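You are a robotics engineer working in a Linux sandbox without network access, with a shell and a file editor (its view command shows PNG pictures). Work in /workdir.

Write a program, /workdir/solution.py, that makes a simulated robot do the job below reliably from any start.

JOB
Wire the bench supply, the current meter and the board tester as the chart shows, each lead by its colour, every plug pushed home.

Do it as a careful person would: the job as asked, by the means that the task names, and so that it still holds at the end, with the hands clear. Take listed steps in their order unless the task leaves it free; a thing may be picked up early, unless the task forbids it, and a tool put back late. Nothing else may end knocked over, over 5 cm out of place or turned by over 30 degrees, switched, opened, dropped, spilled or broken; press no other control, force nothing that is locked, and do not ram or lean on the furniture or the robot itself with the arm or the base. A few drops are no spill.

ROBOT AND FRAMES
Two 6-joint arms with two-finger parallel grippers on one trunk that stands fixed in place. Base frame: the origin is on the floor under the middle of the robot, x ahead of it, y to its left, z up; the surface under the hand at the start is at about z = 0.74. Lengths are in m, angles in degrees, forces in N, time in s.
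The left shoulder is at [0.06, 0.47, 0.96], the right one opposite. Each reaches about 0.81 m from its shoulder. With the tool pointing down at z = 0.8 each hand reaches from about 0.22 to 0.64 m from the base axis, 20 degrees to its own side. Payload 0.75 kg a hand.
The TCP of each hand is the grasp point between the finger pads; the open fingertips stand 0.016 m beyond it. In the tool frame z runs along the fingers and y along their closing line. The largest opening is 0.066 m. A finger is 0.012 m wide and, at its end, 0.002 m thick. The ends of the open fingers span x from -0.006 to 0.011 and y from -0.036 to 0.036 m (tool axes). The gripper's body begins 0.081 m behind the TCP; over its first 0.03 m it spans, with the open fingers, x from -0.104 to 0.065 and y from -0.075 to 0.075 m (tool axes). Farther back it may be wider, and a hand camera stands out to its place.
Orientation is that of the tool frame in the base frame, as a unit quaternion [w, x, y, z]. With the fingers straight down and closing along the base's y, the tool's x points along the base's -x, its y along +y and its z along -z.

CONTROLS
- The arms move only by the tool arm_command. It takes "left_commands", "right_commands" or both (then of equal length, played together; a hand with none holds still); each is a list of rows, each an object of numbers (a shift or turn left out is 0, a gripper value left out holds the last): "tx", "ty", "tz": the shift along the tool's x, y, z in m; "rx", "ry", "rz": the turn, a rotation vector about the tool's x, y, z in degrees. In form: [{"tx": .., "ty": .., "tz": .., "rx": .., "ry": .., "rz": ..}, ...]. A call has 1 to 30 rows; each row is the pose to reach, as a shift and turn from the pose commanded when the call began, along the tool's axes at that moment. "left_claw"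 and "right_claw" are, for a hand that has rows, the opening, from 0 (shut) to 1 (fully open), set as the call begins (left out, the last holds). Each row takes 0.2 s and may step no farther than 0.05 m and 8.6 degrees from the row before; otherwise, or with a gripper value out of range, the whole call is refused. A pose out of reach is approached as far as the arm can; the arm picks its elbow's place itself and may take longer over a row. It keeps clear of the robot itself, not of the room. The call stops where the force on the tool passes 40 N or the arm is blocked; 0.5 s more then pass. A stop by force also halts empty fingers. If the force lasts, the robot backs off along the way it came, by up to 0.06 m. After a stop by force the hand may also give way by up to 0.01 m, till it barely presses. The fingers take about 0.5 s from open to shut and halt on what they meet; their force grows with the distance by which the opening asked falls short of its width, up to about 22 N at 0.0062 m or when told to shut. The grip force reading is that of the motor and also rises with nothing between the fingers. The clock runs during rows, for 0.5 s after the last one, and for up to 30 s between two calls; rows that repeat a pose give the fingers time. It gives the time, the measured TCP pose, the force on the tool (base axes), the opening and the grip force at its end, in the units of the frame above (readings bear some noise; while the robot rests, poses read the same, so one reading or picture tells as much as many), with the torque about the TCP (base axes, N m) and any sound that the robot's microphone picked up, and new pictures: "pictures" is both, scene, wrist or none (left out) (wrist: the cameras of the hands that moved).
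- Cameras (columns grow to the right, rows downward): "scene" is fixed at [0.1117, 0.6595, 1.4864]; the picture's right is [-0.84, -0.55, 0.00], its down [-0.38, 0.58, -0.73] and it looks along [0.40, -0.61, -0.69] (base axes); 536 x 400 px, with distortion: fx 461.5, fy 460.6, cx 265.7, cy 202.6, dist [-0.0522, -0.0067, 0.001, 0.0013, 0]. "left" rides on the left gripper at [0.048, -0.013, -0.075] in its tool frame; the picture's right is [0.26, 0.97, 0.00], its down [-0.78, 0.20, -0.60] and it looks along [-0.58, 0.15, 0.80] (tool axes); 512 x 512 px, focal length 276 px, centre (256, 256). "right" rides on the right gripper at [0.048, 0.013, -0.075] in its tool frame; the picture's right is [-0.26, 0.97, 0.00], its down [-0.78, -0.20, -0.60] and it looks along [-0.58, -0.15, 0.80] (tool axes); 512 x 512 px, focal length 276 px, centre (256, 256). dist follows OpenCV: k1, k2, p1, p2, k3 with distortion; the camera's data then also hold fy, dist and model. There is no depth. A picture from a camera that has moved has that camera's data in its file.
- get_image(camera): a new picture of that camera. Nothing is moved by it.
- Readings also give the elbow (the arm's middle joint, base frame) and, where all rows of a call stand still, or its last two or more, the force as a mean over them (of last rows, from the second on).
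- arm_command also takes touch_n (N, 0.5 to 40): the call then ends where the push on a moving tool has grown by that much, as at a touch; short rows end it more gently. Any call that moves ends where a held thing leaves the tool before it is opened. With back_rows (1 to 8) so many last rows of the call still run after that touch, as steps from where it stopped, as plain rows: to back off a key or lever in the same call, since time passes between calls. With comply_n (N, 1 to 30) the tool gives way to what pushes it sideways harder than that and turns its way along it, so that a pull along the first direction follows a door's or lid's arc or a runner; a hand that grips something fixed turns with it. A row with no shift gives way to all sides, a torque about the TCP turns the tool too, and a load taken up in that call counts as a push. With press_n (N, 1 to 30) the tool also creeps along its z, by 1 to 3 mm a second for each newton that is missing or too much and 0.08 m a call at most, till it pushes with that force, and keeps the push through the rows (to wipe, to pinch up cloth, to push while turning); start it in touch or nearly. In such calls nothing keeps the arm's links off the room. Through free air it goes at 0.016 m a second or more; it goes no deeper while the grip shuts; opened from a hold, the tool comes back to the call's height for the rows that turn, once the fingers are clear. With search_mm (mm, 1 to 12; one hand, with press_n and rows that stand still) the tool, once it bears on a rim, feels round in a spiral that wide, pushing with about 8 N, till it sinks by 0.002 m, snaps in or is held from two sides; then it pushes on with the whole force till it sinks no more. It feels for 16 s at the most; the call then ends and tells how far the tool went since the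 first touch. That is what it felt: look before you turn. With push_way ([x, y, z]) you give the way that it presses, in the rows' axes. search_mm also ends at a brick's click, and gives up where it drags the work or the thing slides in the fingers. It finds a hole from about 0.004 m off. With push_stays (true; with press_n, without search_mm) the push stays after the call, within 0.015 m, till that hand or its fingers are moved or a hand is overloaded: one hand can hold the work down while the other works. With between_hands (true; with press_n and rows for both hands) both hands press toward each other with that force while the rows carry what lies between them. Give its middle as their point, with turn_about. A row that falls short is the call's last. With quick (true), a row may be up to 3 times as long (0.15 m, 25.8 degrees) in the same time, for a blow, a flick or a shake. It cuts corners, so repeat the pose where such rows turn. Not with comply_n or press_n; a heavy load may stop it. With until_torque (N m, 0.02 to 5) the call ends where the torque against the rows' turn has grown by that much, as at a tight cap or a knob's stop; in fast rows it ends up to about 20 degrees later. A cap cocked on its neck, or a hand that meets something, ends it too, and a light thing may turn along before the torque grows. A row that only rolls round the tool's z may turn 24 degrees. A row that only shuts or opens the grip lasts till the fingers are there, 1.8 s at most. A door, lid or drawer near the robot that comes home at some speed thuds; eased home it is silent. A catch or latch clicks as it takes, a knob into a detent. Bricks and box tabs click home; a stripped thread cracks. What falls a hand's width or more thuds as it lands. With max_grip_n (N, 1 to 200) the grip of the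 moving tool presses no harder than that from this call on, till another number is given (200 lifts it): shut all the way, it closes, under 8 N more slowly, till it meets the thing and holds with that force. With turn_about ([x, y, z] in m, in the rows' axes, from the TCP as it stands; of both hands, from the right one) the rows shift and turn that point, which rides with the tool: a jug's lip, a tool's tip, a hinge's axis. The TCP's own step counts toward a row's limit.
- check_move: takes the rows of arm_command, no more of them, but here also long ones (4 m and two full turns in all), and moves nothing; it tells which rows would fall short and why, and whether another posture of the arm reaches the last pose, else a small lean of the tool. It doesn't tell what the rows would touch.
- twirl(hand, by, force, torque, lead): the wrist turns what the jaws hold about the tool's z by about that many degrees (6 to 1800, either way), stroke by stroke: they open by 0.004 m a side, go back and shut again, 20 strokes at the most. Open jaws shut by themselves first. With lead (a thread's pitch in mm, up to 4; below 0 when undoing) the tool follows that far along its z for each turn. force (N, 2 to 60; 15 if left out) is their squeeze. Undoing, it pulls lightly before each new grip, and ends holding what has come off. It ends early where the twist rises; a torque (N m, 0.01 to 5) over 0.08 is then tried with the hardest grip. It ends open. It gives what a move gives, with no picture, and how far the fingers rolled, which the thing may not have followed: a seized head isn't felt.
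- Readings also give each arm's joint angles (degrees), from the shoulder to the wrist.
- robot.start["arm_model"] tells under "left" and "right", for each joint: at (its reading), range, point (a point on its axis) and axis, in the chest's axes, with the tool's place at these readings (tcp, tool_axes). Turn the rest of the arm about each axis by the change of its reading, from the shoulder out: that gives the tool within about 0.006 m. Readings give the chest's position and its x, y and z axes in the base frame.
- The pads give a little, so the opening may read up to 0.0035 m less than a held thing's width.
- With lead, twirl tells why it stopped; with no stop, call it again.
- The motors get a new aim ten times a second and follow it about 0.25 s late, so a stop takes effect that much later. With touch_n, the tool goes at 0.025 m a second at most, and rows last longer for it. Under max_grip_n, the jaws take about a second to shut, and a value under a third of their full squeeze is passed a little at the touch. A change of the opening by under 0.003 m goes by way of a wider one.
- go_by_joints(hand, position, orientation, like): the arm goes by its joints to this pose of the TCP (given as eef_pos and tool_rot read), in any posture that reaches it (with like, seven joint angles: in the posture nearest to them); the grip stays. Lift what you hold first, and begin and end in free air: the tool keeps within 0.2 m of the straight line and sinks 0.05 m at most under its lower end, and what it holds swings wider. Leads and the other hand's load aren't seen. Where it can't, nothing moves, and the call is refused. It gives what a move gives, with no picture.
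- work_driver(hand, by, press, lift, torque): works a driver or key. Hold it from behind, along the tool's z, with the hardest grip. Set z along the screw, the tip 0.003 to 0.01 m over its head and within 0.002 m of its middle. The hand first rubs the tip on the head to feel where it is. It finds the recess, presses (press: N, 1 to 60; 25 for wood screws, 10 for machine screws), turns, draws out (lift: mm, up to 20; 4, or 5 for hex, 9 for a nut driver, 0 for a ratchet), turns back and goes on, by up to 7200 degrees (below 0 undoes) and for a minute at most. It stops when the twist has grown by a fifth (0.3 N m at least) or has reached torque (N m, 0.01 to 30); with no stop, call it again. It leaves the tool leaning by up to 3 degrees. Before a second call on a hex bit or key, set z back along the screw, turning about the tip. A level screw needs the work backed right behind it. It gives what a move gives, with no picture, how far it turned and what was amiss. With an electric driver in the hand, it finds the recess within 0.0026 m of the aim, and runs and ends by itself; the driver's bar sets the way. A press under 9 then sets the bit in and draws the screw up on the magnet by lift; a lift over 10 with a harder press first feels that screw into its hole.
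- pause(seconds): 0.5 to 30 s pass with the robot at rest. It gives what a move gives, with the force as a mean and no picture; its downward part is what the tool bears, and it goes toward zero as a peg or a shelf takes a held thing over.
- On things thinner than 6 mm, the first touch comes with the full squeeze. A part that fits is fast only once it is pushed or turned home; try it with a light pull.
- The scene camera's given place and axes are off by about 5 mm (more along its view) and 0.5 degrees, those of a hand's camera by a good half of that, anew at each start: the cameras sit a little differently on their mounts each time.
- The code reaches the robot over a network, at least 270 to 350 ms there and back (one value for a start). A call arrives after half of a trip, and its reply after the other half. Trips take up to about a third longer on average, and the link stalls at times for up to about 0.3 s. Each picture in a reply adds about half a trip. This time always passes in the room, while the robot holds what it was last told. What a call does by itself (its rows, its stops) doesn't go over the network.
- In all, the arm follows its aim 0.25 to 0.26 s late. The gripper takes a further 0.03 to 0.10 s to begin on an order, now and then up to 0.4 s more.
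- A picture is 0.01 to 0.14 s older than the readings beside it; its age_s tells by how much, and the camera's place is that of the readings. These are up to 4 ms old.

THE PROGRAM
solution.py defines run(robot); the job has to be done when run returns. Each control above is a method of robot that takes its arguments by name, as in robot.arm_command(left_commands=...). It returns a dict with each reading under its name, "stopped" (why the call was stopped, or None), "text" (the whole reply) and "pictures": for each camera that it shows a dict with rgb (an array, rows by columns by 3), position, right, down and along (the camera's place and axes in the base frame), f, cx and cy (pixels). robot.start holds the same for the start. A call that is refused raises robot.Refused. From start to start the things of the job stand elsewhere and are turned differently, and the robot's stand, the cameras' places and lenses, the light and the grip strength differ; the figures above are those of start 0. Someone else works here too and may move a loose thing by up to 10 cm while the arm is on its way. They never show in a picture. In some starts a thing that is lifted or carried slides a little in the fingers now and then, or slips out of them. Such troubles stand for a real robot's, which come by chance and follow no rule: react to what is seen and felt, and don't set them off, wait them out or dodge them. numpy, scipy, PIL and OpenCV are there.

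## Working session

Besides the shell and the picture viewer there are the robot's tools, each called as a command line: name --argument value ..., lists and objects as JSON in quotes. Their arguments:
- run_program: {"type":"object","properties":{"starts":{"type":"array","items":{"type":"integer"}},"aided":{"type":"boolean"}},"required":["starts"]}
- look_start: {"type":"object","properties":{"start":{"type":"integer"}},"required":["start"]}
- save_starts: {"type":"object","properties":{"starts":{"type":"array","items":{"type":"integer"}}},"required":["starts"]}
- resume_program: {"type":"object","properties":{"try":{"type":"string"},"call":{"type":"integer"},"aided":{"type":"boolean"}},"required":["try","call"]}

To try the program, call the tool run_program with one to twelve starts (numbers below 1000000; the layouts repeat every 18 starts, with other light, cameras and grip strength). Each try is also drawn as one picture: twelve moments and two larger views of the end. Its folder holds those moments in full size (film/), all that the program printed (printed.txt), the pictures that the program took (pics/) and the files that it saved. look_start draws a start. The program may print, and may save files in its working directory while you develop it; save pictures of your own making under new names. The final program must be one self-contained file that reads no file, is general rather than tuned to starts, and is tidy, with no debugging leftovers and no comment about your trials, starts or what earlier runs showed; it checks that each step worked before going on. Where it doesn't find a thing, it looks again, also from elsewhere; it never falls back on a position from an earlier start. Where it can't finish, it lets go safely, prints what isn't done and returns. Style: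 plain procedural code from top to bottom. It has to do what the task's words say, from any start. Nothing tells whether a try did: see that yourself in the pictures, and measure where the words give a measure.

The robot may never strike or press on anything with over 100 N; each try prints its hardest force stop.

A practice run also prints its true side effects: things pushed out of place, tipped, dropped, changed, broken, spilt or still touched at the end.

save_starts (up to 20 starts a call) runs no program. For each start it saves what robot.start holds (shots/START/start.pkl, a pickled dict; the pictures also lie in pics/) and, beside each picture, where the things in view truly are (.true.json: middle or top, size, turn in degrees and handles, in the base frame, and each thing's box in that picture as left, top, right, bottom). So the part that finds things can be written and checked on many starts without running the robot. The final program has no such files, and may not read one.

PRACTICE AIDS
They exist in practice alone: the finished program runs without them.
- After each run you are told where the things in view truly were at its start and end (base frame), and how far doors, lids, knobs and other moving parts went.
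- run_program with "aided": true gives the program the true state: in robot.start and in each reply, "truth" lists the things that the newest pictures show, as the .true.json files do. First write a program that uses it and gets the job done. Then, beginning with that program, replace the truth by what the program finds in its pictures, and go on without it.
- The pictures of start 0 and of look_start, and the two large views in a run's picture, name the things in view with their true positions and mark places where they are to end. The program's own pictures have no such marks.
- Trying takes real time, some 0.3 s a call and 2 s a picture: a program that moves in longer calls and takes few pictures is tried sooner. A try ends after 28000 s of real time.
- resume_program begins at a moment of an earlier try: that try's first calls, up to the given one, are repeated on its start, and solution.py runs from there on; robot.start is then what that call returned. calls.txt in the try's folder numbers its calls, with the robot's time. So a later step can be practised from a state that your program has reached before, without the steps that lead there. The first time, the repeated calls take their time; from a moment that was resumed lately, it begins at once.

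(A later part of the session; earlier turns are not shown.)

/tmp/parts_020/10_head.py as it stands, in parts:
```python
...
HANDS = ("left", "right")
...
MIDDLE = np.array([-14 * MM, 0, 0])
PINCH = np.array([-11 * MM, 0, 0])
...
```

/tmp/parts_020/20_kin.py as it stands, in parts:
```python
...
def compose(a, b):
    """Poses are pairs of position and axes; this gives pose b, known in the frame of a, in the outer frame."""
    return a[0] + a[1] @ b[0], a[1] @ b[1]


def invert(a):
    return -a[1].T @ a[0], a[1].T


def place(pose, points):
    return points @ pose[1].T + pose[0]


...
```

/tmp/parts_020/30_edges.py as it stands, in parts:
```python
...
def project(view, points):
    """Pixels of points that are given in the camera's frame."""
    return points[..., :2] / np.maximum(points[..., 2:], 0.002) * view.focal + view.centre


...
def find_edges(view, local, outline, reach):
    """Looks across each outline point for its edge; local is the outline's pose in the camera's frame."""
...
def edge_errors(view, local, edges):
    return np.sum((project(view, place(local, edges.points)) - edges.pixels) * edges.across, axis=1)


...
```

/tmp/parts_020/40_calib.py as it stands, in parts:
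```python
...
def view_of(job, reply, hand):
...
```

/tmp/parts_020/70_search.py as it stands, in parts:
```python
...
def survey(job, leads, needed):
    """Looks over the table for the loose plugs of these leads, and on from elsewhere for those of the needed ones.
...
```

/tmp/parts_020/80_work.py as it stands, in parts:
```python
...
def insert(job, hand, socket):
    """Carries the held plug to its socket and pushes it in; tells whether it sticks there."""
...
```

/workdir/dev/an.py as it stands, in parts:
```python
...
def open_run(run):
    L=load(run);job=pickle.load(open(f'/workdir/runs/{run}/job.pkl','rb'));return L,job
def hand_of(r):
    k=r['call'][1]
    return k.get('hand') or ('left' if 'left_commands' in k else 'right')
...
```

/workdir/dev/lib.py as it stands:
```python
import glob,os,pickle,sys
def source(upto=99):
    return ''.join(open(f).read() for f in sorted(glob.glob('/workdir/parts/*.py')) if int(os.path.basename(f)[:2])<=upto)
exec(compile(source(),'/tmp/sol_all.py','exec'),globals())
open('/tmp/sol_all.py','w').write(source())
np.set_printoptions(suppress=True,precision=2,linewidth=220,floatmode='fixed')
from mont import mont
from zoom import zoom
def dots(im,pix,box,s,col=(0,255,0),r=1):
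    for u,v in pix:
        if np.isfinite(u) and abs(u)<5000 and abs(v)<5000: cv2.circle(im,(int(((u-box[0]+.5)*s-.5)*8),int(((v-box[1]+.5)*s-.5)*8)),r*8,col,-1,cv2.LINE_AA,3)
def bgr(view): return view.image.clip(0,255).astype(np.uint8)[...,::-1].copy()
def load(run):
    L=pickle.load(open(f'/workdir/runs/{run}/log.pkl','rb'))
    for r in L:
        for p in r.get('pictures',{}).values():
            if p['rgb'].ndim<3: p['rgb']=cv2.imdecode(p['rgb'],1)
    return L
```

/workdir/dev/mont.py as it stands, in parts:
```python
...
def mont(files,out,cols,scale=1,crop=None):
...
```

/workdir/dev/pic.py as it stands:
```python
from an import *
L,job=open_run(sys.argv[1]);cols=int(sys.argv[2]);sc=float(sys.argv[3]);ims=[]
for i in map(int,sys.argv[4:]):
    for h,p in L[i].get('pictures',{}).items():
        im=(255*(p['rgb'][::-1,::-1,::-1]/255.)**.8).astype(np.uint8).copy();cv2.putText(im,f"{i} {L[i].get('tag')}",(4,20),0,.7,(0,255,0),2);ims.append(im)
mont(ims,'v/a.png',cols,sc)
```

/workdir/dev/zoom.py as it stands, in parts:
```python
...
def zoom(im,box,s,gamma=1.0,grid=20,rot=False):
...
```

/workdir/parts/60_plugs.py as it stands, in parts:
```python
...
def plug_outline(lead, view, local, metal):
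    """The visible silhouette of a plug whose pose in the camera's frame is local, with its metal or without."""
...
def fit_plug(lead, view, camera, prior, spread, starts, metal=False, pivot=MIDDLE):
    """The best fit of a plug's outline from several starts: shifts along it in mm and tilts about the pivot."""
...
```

```bash
cd /workdir; for s in 19 22 8 9 11 13 32 15 35 46 48; do echo "== $s"; python3 dev/ev.py 020_start$s | sed -E 's/[0-9]+ [a-z]+-[a-z]+ L+PIp\* \| //g' | cut -c1-900; done
```

```text
== 19
30 ~white LPDS | 52 ~red LPDL-SLPDS | 198 red-meter LLPIpm-pm-vGpvGp*v | 357 blue-suppl LHFLPDLPIp* | 432 yellow-met LHFLFLPDLPIp* | 481 yellow-tes L-SLPIpppvG-c-*v | 575 ?white-supp vGpv | 
== 22
39 ~white LPDS | 59 ~black LPDL-SLPDS | 126 red-meter LLPI-m-DLPI-m-DLPI-m-DLPI-m-DLPI-m-DLPI-m-DLPI-m-D | 262 black-test L-SLPIp* | 402 blue-meter LLHFLPDLPIp* | 539 ?red-meter v- | 543 red-meter LPI-m-D<arr>LPI-m-D<arr>LPI-m-D<pop>LPI-m-DLPI-m-DLPI-m-DLPI-m-D | 655 ?blue-suppl vGpv | 674 ?red-meter v- | 677 ?blue-meter v- | 680 red-meter LPI-m-DLPI-m-DLPI-m-DLPI-m-DLPI-m-DLPI-m-DLPIm-p* | 796 blue-meter LPIm-p* | 
== 8
37 ~white LHLPDLLPDS | 71 ~red LPDLLPDS | 107 black-supp LPI-<left>v-SLPIp* | 163 black-test FLLPIp* | 232 red-meter L-SLPIp* | 283 white-supp LPI-DLHFLPDLLPIp* | 347 white-test L-SLPIp* | 422 yellow-tes L-SLPIp* | 
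== 9
37 ~white LPDS | 60 ~black LPDS | 180 black-test LHFLPDLPIp* | 
== 11
41 ~red LPDLLPDS | 78 ~white LPDLLP-c-<stop>LPDS | 125 black-supp LPI-DLPIp* | 207 white-supp LPI-DL-SLHFLPDLPIp* | 272 white-test L-SLPIp* | 342 red-meter L-SLPIp* | 401 blue-suppl LHFLPDLPIp* | 516 yellow-tes FL-SLPIp* | 
== 13
49 ~blue LPDS | 68 ~white LPDLLPDS | 101 ~red LPDLPDS | 132 black-supp LPI-DLPIp* | 216 red-supply LHFLPDLPIp* | 458 yellow-tes FL-SLPIp* | 
== 32
41 ~white LPDLLPDS | 71 ~black LHLPDL-SLPDS | 113 red-supply LPI-DLLPIp* | 361 blue-meter LL-SL-SLP-LPIp* | 
== 15
30 ~yellow LPDS | 47 ~white LP-c-<stop>LPDS | 74 ~red LPDLLPDS | 108 black-supp LP-c-<stop>LFLPDLPIp* | 376 yellow-tes L-SLPIp* | 412 blue-suppl LPI-<arr>DLLPIp* | 
== 35
46 ~yellow LPDS | 65 ~red LPDL-SLPDS | 103 ~white LPDL-SLPDS | 190 black-test LLLL-SLL-SLL-SLL- | 235 white-supp LHFLPDLLPIp* | 282 white-test L-SLPI-D<arr>L-SLNLNLNLT<stop>L-SLTL-SL | 391 red-meter L-SLHFLPDLPIp* | 578 ?white-test v- | 581 ?black-test v- | 585 ?white-supp vGpv | 609 black-test LL-SLL-SLL-SLL- | 638 white-test LNLNLNLNLTL-SLTL- | 685 ?white-test v- | 688 ?black-test v- | 700 black-test LL-SLL-SLL-SLL- | 722 white-test LNLNLNLNLTLTL-SL | 798 ?white-test v- | 802 ?black-test v- | 814 black-test LL-SLL-SLL-SLL- | 853 white-test LNLNLNLLTL-SL-SLTL- | 959 ?white-test v- | 963 ?black-test v- | 
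== 46
31 ~black LPDLLPDS | 171 black-test L-SLPIp* | 207 blue-suppl LHFLPDLP-c-<stop>LPIp* | 327 white-test LLP-c-<stop>LPIp* | 377 yellow-met FLHFLPDLPIp* | 425 yellow-tes FLHFLPDLPIp* | 472 ?white-test vGpv | 
== 48
49 ~blue LPDLLPDS | 84 ~red LPDLLPDS | 112 ~white LHLP-c-L-SLP-c-L-SL-SF-NLLP-c-LLPDL-SLPDS | 278 black-test FLLPIp* | 
```

```bash
cd /workdir; python3 dev/ev.py 020_start22 126 165 | cut -c1-170;  python3 dev/ev.py 020_start22 402 450 | grep -A8 "insert" | cut -c1-170; python3 dev/ev.py 020_start22 760 830 | grep -A5 "insert" | cut -c1-170; python3 - <<'E'
import sys;sys.path.insert(0,'dev')
from an import *
L,job=open_run('020_start22')
print([(i,r['tag']) for i,r in enumerate(L) if (126<=i<=165 or i>760) and r.get('pictures') and r['tag'] in('insert','measure_held')])
E
```

```text
126 plug_in red-meter
126   take red-meter -> left p30 r0 direct
126     direct_grip  -> left p30 r-12 direct
126     look_again (506.3,392.8 h73) -> (496.7,374.0 h51) 59/0.03 92/0.04 91/0.04 131/0.00
127     direct_grip  -> left p30 r0 direct
127     look_again (496.7,374.0 h51) -> (497.2,373.9 h51) 134/0.84 126/0.34 69/0.05 134/0.84
128     cable_beside  -> False
128     pick_up  -> True 135/0.49
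132       close_on  -> True  gap 11.0 off [ 0.5 -1.8  1. ]
134   insert  -> False
136     measure_held  -> False 67/0.45 69/0.44 [0. 0. 0.] [0. 0. 0.]
136   put_down  -> None  [(432.4,305.6 h0)]
140   take red-meter -> left p30 r0 direct
140     direct_grip  -> left p30 r0 direct
140     look_again (432.4,305.6 h0) -> (430.4,314.2 h27) 78/0.08 72/0.01 114/0.18 133/0.91
141     cable_beside  -> False
141     pick_up  -> True 135/0.46
146       close_on  -> True  gap 11.0 off [1.2 1.  0.9]
148   insert  -> False
150     measure_held  -> False 66/0.46 66/0.46 [0. 0. 0.] [0. 0. 0.]
150   put_down  -> None  [(432.4,286.0 h30)]
154   take red-meter -> left p30 r0 direct
154     direct_grip  -> left p30 r0 direct
154     look_again (432.4,286.0 h30) -> (434.7,283.8 h27) 72/0.03 125/0.64 79/0.04 131/0.83
155     pick_up  -> True 135/0.59
162       close_on  -> True  gap 11.0 off [-0.1 -1.4  0.5]
164   insert  -> False
428   insert  -> True
430     measure_held  -> True 63/0.55 66/0.55 [ 1.3  0.2 -0.4] [ 2.6 -1.9 -0.8]
431     measure_held  -> True 65/0.57 65/0.57 [ 0.2  0.1 -0.2] [ 0.6 -0.7  0.3]
431     push  -> 11.8
442       ! snap
447 survey [black red white blue yellow] -> None  [] [(472.0,286.4 h31)] [] [] [(311.9,430.3 h89) (310.0,-58.9 h-90)]
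771   insert  -> True
773     measure_held  -> True 66/0.49 68/0.50 [ 1.8  0.3 -1.5] [ 1.2 -0.6 -0.2]
774     measure_held  -> False 68/0.45 68/0.45 [0. 0. 0.] [0. 0. 0.]
774     push  -> 18.1
790       ! snap
795 survey [black red white blue yellow] -> None  [] [] [] [(328.9,355.3 h88)] []
--
803   insert  -> True
805     measure_held  -> True 66/0.59 67/0.59 [ 1.4  0.2 -0.7] [ 1.3 -0.2 -0.2]
806     measure_held  -> False 66/0.48 66/0.48 [0. 0. 0.] [0. 0. 0.]
806     push  -> 11.7
819       ! snap
824 survey [black red white blue yellow] -> None  [] [] [] [] []
[(135, 'insert'), (149, 'insert'), (165, 'insert'), (772, 'insert'), (773, 'insert'), (804, 'insert'), (805, 'insert')]
```

```bash
cd /workdir; cat > dev/t46.py <<'E'
"""t46.py RUN lead calls...: the held plug's fit drawn over the picture"""
from an import *
L,job=open_run(sys.argv[1]);lead=sys.argv[2];ims=[]
for i in map(int,sys.argv[3:]):
    r=L[i];vars(job).update(vars(pickle.loads(r['state'])));h=hand_of(r);v=view_of(job,r,h);arm=job.arms[h]
    fit=fit_plug(lead,v,arm.mount,arm.held,(1.5,.5,1,2,10,1.5),[(0,t) for t in(0,-10,10)],lead=='white',PINCH)
    loc=compose(invert(arm.mount),fit.pose);o=plug_outline(lead,v,loc,lead=='white');e=find_edges(v,loc,o,2);err=edge_errors(v,loc,e)
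    c=project(v,place(loc,MIDDLE)).astype(int);box=(c[0]-60,c[1]-70,c[0]+60,c[1]+60);im=zoom(bgr(v),box,4,.7,0)
    px=project(v,place(loc,e.points));good=(abs(err)<1)&(e.weight>.5)
    dots(im,px[good],box,4);dots(im,px[~good],box,4,(255,0,255));ims.append(im[::-1,::-1]);print(i,fit.share,fit.count,np.mean(e.weight),np.mean(abs(err)<1))
mont(ims,'v/a.png',4)
E
python3 dev/t46.py 020_start22 red 135 149 165 773
```

```text
135 0.44569120660943173 67 0.44471885230410746 1.0
149 0.4564646763994235 66 0.4565549732217885 1.0
165 0.4510816015585874 65 0.46314856018164213 0.9692307692307692
773 0.4456216603634405 68 0.45088054245593506 0.9705882352941176
```

View /workdir/v/a.png

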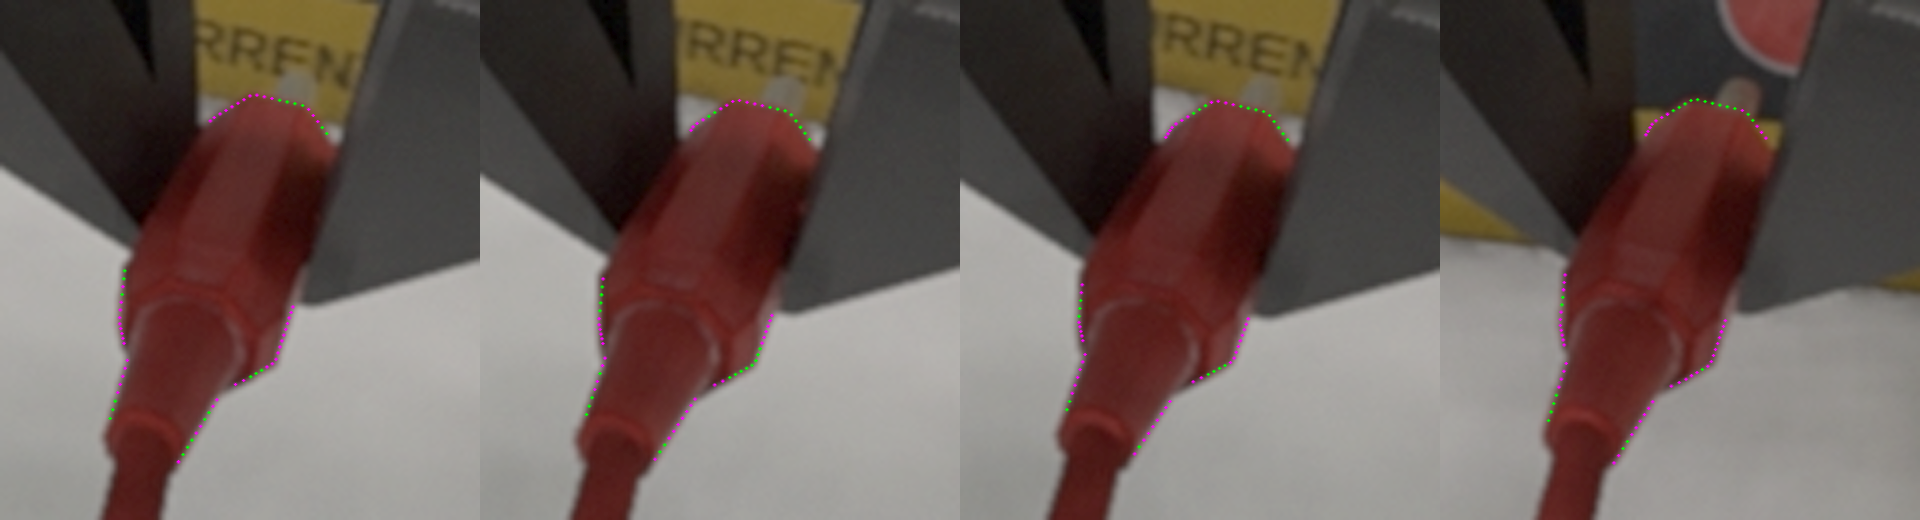

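```bash
cd /workdir; cat > dev/t47.py <<'E'
from an import *
import re
for run in [r[5:] for r in sorted(glob.glob('runs/01[7]_*')+glob.glob('runs/020*'))]:
    L,job=open_run(run);T=open(f'runs/{run}/events.txt').read().split('\n');S={h:{} for h in HANDS};lead=None
    for l in T:
        w=l.split()
        if len(w)>2 and w[1] in('take','plug_in'): lead=w[2].split('-')[0]
        if len(w)>4 and w[1]=='measure_held': S[hand_of(L[int(w[0])-1])].setdefault(lead,[]).append(float(re.findall(r'\d+/([\d.]+)',l)[0]))
    for h in HANDS:
        P=[r['pictures'][h]['rgb'] for r in L[1:] if h in r.get('pictures',{})][::3]
        b=np.array([np.percentile(p.mean(axis=2),85) for p in P])
        g=[cv2.cvtColor(p,cv2.COLOR_RGB2GRAY).astype(np.float32) for p in P[:5]]
        sharp=np.mean([np.percentile(abs(np.diff(a,axis=1)),99.7)/np.percentile(abs(a[:,6:]-a[:,:-6]),98.5) for a in g])
        noise=np.mean([np.median(abs(np.diff(a,axis=1))[a[:,1:]>100]) for a in g])
        print(run[4:],h[0],np.percentile(b,(5,50,95)).round().astype(int),'sharp %.2f noise %.1f'%(sharp,noise),' '.join(f'{k[:3]} {np.median(v):.2f}' for k,v in sorted(S[h].items())))
E
python3 dev/t47.py
```

```text
start2 l [187 202 233] sharp 0.47 noise 1.0 bla 0.94 blu 0.89 red 0.91 yel 0.95
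start2 r [187 201 219] sharp 0.71 noise 1.0 bla 0.99 whi 0.90 yel 1.00
start28 l [203 226 243] sharp 0.88 noise 1.0 blu 0.99 red 0.94 yel 0.91
start28 r [177 196 214] sharp 0.65 noise 1.0 bla 1.00 red 0.99 whi 0.78 yel 0.99
start3 l [171 197 212] sharp 0.66 noise 1.0 bla 1.00 blu 0.89 red 0.91 yel 0.91
start3 r [160 188 208] sharp 0.77 noise 1.0 bla 0.96 whi 0.94 yel 0.96
start30 l [153 174 199] sharp 0.80 noise 1.0 blu 0.87 red 0.93 yel 0.95
start30 r [170 192 208] sharp 0.70 noise 1.0 bla 0.79 whi 0.96 yel 0.99
start34 l [184 215 232] sharp 0.48 noise 1.0 blu 0.94 red 0.77 yel 0.89
start34 r [201 225 235] sharp 0.52 noise 1.0 bla 0.97 whi 0.88 yel 0.90
start5 l [170 194 215] sharp 0.62 noise 1.0 bla 1.00 blu 0.86 red 0.93 yel 0.95
start5 r [196 216 233] sharp 0.56 noise 1.0 bla 0.93 red 0.99 whi 0.80 yel 0.97
start6 l [148 174 199] sharp 0.85 noise 1.0 blu 0.81 red 0.88 yel 0.97
start6 r [165 185 214] sharp 0.68 noise 1.0 bla 0.96 whi 0.95 yel 0.96
start7 l [173 187 215] sharp 0.69 noise 1.0 blu 0.95 red 0.72 yel 0.81
start7 r [164 187 207] sharp 0.81 noise 1.0 bla 1.00 whi 0.95 yel 0.96
start11 l [198 211 226] sharp 0.48 noise 1.0 blu 0.96 red 0.79 yel 0.83
start11 r [156 182 210] sharp 0.57 noise 1.0 bla 1.00 whi 0.85 yel 0.96
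start13 l [166 185 205] sharp 0.90 noise 1.0 bla 0.98 blu 0.82 red 0.82 yel 0.88
start13 r [172 199 224] sharp 0.63 noise 1.0 bla 0.89 whi 0.94 yel 0.96
start15 l [170 191 215] sharp 0.54 noise 1.0 blu 0.96 red 0.91 yel 0.85
start15 r [203 223 247] sharp 0.58 noise 1.0 bla 0.95 whi 0.90 yel 0.95
start19 l [146 164 185] sharp 0.71 noise 1.0 blu 0.85 red 0.58 yel 0.85
start19 r [157 179 199] sharp 0.61 noise 1.0 bla 0.99 red 0.77 whi 0.92 yel 0.88
start22 l [132 148 163] sharp 0.49 noise 1.0 bla 0.98 blu 0.55 red 0.45 whi 0.81 yel 0.56
start22 r [163 186 202] sharp 0.73 noise 1.0 bla 0.92 whi 0.97 yel 0.98
start32 l [123 156 169] sharp 0.81 noise 1.0 blu 0.95 red 0.70 yel 0.86
start32 r [140 165 193] sharp 0.60 noise 1.0 bla 0.99 red 0.69 whi 0.92 yel 0.90
start35 l [188 210 229] sharp 0.64 noise 1.0 bla 0.91 blu 0.96 red 0.83 whi 0.90 yel 0.94
start35 r [185 204 224] sharp 0.60 noise 1.0 whi 0.84 yel 0.97
start46 l [132 165 181] sharp 0.64 noise 1.0 blu 0.88 red 0.76 yel 0.86
start46 r [151 180 202] sharp 0.67 noise 1.0 bla 0.97 red 0.94 whi 0.83 yel 0.98
start48 l [149 163 188] sharp 0.97 noise 1.0 bla 1.00 blu 0.96 red 0.78 yel 0.92
start48 r [176 192 212] sharp 0.87 noise 1.0 bla 0.96 whi 0.93 yel 0.97
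start8 l [164 187 210] sharp 0.67 noise 1.0 blu 0.96 red 0.87 yel 0.94
start8 r [166 181 197] sharp 0.45 noise 1.0 bla 0.91 whi 0.83 yel 0.94
start9 l [150 175 189] sharp 0.64 noise 1.0 bla 0.92 blu 0.95 red 0.73 yel 0.89
start9 r [176 204 219] sharp 0.54 noise 1.0 bla 0.89 whi 0.73 yel 0.97
```

```bash
cd /workdir; cat > dev/t48.py <<'E'
from an import *
for run in ['020_start22','020_start19','020_start32','020_start48','017_start2','017_start34','017_start28','020_start8']:
    L,job=open_run(run)
    for h in HANDS:
        P=[r['pictures'][h]['rgb'].astype(np.float32) for r in L[1:] if h in r.get('pictures',{})][::2]
        c=np.array([np.percentile(abs(np.diff(p.mean(axis=2),axis=1)),99.7) for p in P])
        print(run,h,np.percentile(c,(0,10,50,90,100)).round())
E
python3 dev/t48.py
```

```text
020_start22 left [32.00 36.00 42.00 49.00 53.00]
020_start22 right [ 50.00  57.00  86.00 105.00 110.00]
020_start19 left [ 51.00  55.00  78.00  98.00 103.00]
020_start19 right [36.00 51.00 68.00 77.00 78.00]
020_start32 left [ 35.00  56.00  84.00  95.00 109.00]
020_start32 right [37.00 46.00 60.00 72.00 77.00]
020_start48 left [ 71.00  85.00 123.00 147.00 159.00]
020_start48 right [ 56.00  82.00 107.00 125.00 136.00]
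017_start2 left [31.00 39.00 54.00 60.00 62.00]
017_start2 right [ 61.00  67.00  92.00 117.00 128.00]
017_start34 left [41.00 47.00 58.00 63.00 65.00]
017_start34 right [47.00 52.00 67.00 74.00 79.00]
017_start28 left [ 68.00 115.00 142.00 160.00 169.00]
017_start28 right [ 51.00  69.00  82.00  95.00 103.00]
020_start8 left [ 51.00  60.00  90.00 102.00 106.00]
020_start8 right [34.00 39.00 46.00 51.00 53.00]
```

```bash
cd /workdir; cat dev/t34.py; python3 dev/ev.py 020_start35 103 330 | cut -c1-190
```

```text
"""t34.py lead RUN...: all detections in survey / look_again pictures; crops of the doubtful ones"""
from an import *
from t30 import show
lead=sys.argv[1];R=[]
for run in sys.argv[2:]:
    run,_,top=run.partition(':');L,job=open_run(run)
    for i,r in enumerate(L[:int(top or 9999)]):
        if r.get('pictures') and r['tag'] in('survey','look_again'):
            vars(job).update(vars(pickle.loads(r['state'])));v=view_of(job,r,hand_of(r))
            for f in find_plugs(job,v,lead):
                if in_work_area(job,f.pose):
                    im=show(v,job,f.pose,lead);cv2.putText(im,f"{run[9:]}/{i} {f.sureness:.2f} {'E'*on_edge(f.pose)}",(2,16),0,.55,(0,0,255),2);R.append((f.sureness,on_edge(f.pose),im))
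R.sort(key=lambda a:a[0]);print(len(R),[f"{a[0]:.2f}{'E'*a[1]}" for a in R])
mont([a[2] for a in R if a[0]<.75 or a[1]][-54:],'v/a.png',9,.85)
103 clear_apron white
103   take white-supply -> left p15 r0 FETCH
103     lifting_grip  -> left p15 r0 FETCH
103     look_again (359.2,119.2 h102) -> (359.8,119.4 h102) 195/0.54 183/0.42 170/0.88 166/0.52
106     cable_beside  -> False
106     pick_up  -> True 192/0.86
113       close_on  -> True  gap 15.1 off [-1.2 -1.  -1. ]
115   put_down  -> None  [(287.3,144.4 h90)]
119   take white-tester -> right p15 r0 FETCH
119     lifting_grip  -> right p15 r0 FETCH
119     look_again (442.0,-237.9 h-75) -> None 165/0.01 149/0.00
122     survey [white] -> None  [(423.8,-180.7 h-60) (287.6,146.5 h87)]
138     lifting_grip  -> right p15 r0 FETCH
138     look_again (423.8,-180.7 h-60) -> (424.5,-181.8 h-60) 196/0.71 184/0.27 166/0.97 149/0.59
140     cable_beside  -> False
140     pick_up  -> True 192/0.89
147       close_on  -> True  gap 14.9 off [-0.5  2.3  0.8]
149   put_down  -> None  [(305.3,-206.8 h-90)]
153   survey [black red white blue yellow] -> None  [(352.3,-146.4 h-72) (534.5,-357.9 h93)] [(256.7,76.6 h-90) (272.7,440.9 h89)] [(282.2,149.8 h109)
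158 plug_in black-supply
158   take black-supply -> left p30 r0 direct
158     direct_grip  -> left p30 r0 direct
158     look_again (352.3,-146.4 h-72) -> (352.7,-146.2 h-72) 124/0.59 120/0.43 141/0.22 122/0.99
159     cable_beside  -> False
159     pick_up  -> True 136/0.96
166       close_on  -> True  gap 10.8 off [-0.7 -0.1 -1.8]
168   insert  -> True
170     measure_held  -> True 62/1.00 [-0.7 -0.1 -1.9] [ 1.   0.6 -0. ]
171     measure_held  -> True 64/0.82 [ 0.4  0.  -0.3] [ 0.5 -0.6 -0.1]
171     push  -> 15.7
185       ! snap
190 plug_in black-tester
190   take black-tester
190     direct_grip  -> right p30 r0 direct
190     look_again (534.5,-357.9 h93) -> (536.7,-358.1 h-0) 92/0.63 110/0.24 122/0.36 118/0.30
193     direct_grip  -> right p30 r0 direct
193     look_again (536.7,-358.1 h-0) -> (533.3,-356.1 h97) 116/0.19 118/0.46 128/0.21 121/0.33
195     direct_grip  -> right p30 r0 direct
195     look_again (533.3,-356.1 h97) -> (536.3,-357.9 h2) 99/0.27 102/0.26 118/0.62 121/0.32
197     direct_grip  -> right p25 r0 direct
197     look_again (536.3,-357.9 h2) -> None 107/0.18 137/0.21 126/0.17 120/0.33
199     survey [black] -> None  [(534.1,-357.4 h93)]
200     direct_grip  -> right p30 r0 direct
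200     look_again (534.1,-357.4 h93) -> (536.5,-358.1 h0) 101/0.28 93/0.60 125/0.43 118/0.33
202     direct_grip  -> right p35 r0 direct
202     look_again (536.5,-358.1 h0) -> None 119/0.45 111/0.26 128/0.23 119/0.33
204     survey [black] -> None  [(534.2,-360.1 h94)]
205     direct_grip  -> right p30 r0 direct
205     look_again (534.2,-360.1 h94) -> (536.5,-357.6 h0) 89/0.61 105/0.23 134/0.53 118/0.28
207     direct_grip  -> right p35 r0 direct
207     look_again (536.5,-357.6 h0) -> None 119/0.44 118/0.24 134/0.19 119/0.34
209     survey [black] -> None  [(534.3,-356.4 h93)]
210     direct_grip  -> right p30 r0 direct
210     look_again (534.3,-356.4 h93) -> (536.6,-357.6 h-0) 93/0.60 103/0.24 118/0.36 118/0.32
212     direct_grip  -> right p30 r0 direct
212     look_again (536.6,-357.6 h-0) -> None 119/0.20 121/0.43 128/0.18 120/0.35
214 survey [black red white blue yellow] -> None  [(533.9,-356.2 h94)] [(256.6,76.7 h-91) (272.7,440.8 h90)] [(307.8,-161.3 h-102) (273.8,178.7 h121)]
235 clear_apron blue
235 clear_apron yellow
235 clear_apron red
235 plug_in white-supply
235   take white-supply -> left p15 r-12 FETCH
235     direct_grip  -> left p30 r12 direct
235     look_again (273.8,178.7 h121) -> (271.6,177.1 h125) 167/0.85 164/0.52
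237     cable_beside  -> True
237     lifting_grip  -> left p15 r-12 FETCH
237     look_again (271.6,177.1 h125) -> (272.1,177.3 h124) 165/0.45 153/0.49 166/0.84 152/0.56
240     pick_up  -> True 193/0.77
244       close_on  -> True  gap 15.0 off [-0.7  0.8 -1.8]
246   put_down  -> None  [(384.2,122.0 h0)]
251   take white-supply -> left p30 r0 direct
251     direct_grip  -> left p30 r0 direct
251     look_again (384.2,122.0 h0) -> (355.0,116.4 h-73) 187/0.39 185/0.38 168/0.21 150/0.23
252     direct_grip  -> left p30 r0 direct
252     look_again (355.0,116.4 h-73) -> (355.7,116.3 h-72) 191/0.34 178/0.33 174/0.95 140/0.48
254     cable_beside  -> False
254     pick_up  -> True 182/0.93
259       close_on  -> True  gap 14.6 off [ 0.2  2.3 -0.6]
261   insert  -> True
264     measure_held  -> True 108/0.84 [-0.4  0.  -0.7] [ 0.3 -2.5 -0.7]
265     measure_held  -> True 109/0.95 [ 0.4  0.  -0.3] [ 0.4 -0.5 -0.3]
265     push  -> 9.5
277       ! snap
282 plug_in white-tester
282   take white-tester -> right p20 r0 direct
282     direct_grip  -> right p30 r0 direct
282     look_again (307.8,-161.3 h-102) -> None 168/0.09 160/0.05
285     survey [white] -> None  [(352.2,-79.6 h-151)]
286     direct_grip  -> right p20 r0 direct
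286     look_again (352.2,-79.6 h-151) -> (353.4,-78.2 h-153) 194/0.73 202/0.47 170/0.90 164/0.39
288     cable_beside  -> False
288     pick_up  -> True 189/0.92
294       close_on  -> True  gap 15.0 off [ 0.  -0.8  1.1]
296   insert  -> False
299     measure_held  -> True 117/0.91 [ 0.1 -0.   0.4] [-0.8 -0.5  1.2]
300     measure_held  -> True 125/0.78 [0.7 0.1 0.3] [  0.8 -10.3   1.9]
300   put_down  -> None  [(353.4,-78.2 h-153)]
301     ! arrived failed (382.2,-161.3,819.9 h95 t-9) at (375.7,-146.3,821.3 h97 t-8)
308   take white-tester
308     direct_grip  -> right p20 r0 direct
308     look_again (353.4,-78.2 h-153) -> None 188/0.26 189/0.12 164/0.22 165/0.35
309     survey [white] -> None  [(350.2,-80.5 h85)]
311     direct_grip  -> right p30 r0 direct
311     look_again (350.2,-80.5 h85) -> (347.1,-76.7 h88 EDGE) 182/0.28 168/0.23 170/0.38 138/0.65
313     nudge (347.1,-76.7 h88 EDGE) -> (359.1,-77.0 h88)
318     direct_grip  -> right p30 r0 direct
318     look_again (359.1,-77.0 h88) -> (357.3,-103.8 h-107 EDGE) 192/0.25 186/0.29 161/0.30 147/0.47
320     nudge (357.3,-103.8 h-107 EDGE) -> (345.8,-100.2 h-107)
325     direct_grip  -> right p25 r0 direct
325     look_again (345.8,-100.2 h-107) -> (347.8,-68.0 h47 EDGE) 187/0.28 185/0.29 171/0.31 147/0.25
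326     nudge (347.8,-68.0 h47 EDGE) -> (356.6,-76.2 h47)
330     direct_grip  -> right p25 r0 direct
330     look_again (356.6,-76.2 h47) -> (364.8,-78.0 h63 EDGE) 106/0.26 86/0.48 167/0.19 146/0.20
```

```bash
cd /workdir; grep -E "^ *[0-9]+ +survey \[black red" runs/020_start35/events.txt | sed -E 's/,74[0-9]\.[0-9]| t-?0//g' | cut -c1-260 | head -6; python3 - <<'E'
import sys;sys.path.insert(0,'dev')
from an import *
L,job=open_run('020_start35')
print([(i,r['tag'][:4]) for i,r in enumerate(L) if (26<=i<=235) and r.get('pictures') and r['tag'] in('survey',)])
E
python3 dev/pic.py 020_start35 4 0.9 153 154 156 157 192 196 299 308 
```

```text
25 survey [black red white blue yellow] -> None  [(376.1,-158.8 h-116) (448.9,197.3 h84)] [(392.4,23.6 h-83) (345.5,386.1 h97)] [(442.5,-237.6 h-75) (363.6,122.4 h103)] [(280.1,42.6 h-115) (310.7,390.7 h105)] [(252.6,382.6 h103) (378.5,-90.6 h-76)]
58   survey [black red white blue yellow] -> None  [(376.2,-158.4 h-116) (448.1,197.2 h84)] [(392.5,23.4 h-83) (344.3,385.4 h97)] [(442.4,-237.7 h-75) (363.6,122.4 h103)] [(278.1,35.4 h-110) (310.9,391.3 h105)] [(304.8,-116.0 h-89) (257.7,363.1 h103)]
96   survey [black red white blue yellow] -> None  [(376.0,-158.8 h-116) (447.8,197.3 h84)] [(256.1,76.5 h-90) (271.9,440.5 h89)] [(359.2,119.2 h102) (442.0,-237.9 h-75)] [(277.8,35.7 h-109) (310.9,391.3 h105)] [(303.7,-116.0 h-91) (257.2,363.4 h103)]
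153   survey [black red white blue yellow] -> None  [(352.3,-146.4 h-72) (534.5,-357.9 h93)] [(256.7,76.6 h-90) (272.7,440.9 h89)] [(282.2,149.8 h109) (305.3,-206.8 h-90)] [(277.9,36.4 h-111) (310.9,391.3 h105)] [(304.0,-116.3 h-90) (258.0,363.8 h103)]
214 survey [black red white blue yellow] -> None  [(533.9,-356.2 h94)] [(256.6,76.7 h-91) (272.7,440.8 h90)] [(307.8,-161.3 h-102) (273.8,178.7 h121)] [(278.2,36.3 h-111) (310.9,391.3 h105)] [(303.7,-116.9 h-91) (257.8,363.6 h103)]
349 survey [black red white blue yellow] -> None  [(430.6,190.7 h55)] [(256.2,76.1 h-90) (272.4,440.1 h89)] [(364.4,-55.3 h-25)] [(277.7,36.2 h-111) (310.9,390.8 h104)] [(288.8,-117.5 h-85) (257.5,363.4 h103)]
[(27, 'surv'), (29, 'surv'), (31, 'surv'), (33, 'surv'), (35, 'surv'), (37, 'surv'), (39, 'surv'), (41, 'surv'), (43, 'surv'), (45, 'surv'), (58, 'surv'), (60, 'surv'), (62, 'surv'), (64, 'surv'), (78, 'surv'), (80, 'surv'), (82, 'surv'), (96, 'surv'), (98, 'surv'), (100, 'surv'), (102, 'surv'), (122, 'surv'), (123, 'surv'), (125, 'surv'), (126, 'surv'), (128, 'surv'), (129, 'surv'), (130, 'surv'), (132, 'surv'), (133, 'surv'), (134, 'surv'), (136, 'surv'), (137, 'surv'), (153, 'surv'), (154, 'surv'), (156, 'surv'), (157, 'surv'), (199, 'surv'), (204, 'surv'), (209, 'surv'), (214, 'surv'), (215, 'surv'), (217, 'surv'), (218, 'surv'), (220, 'surv'), (221, 'surv'), (222, 'surv'), (224, 'surv'), (225, 'surv'), (226, 'surv'), (228, 'surv'), (229, 'surv'), (230, 'surv'), (232, 'surv'), (233, 'surv'), (234, 'surv')]
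```

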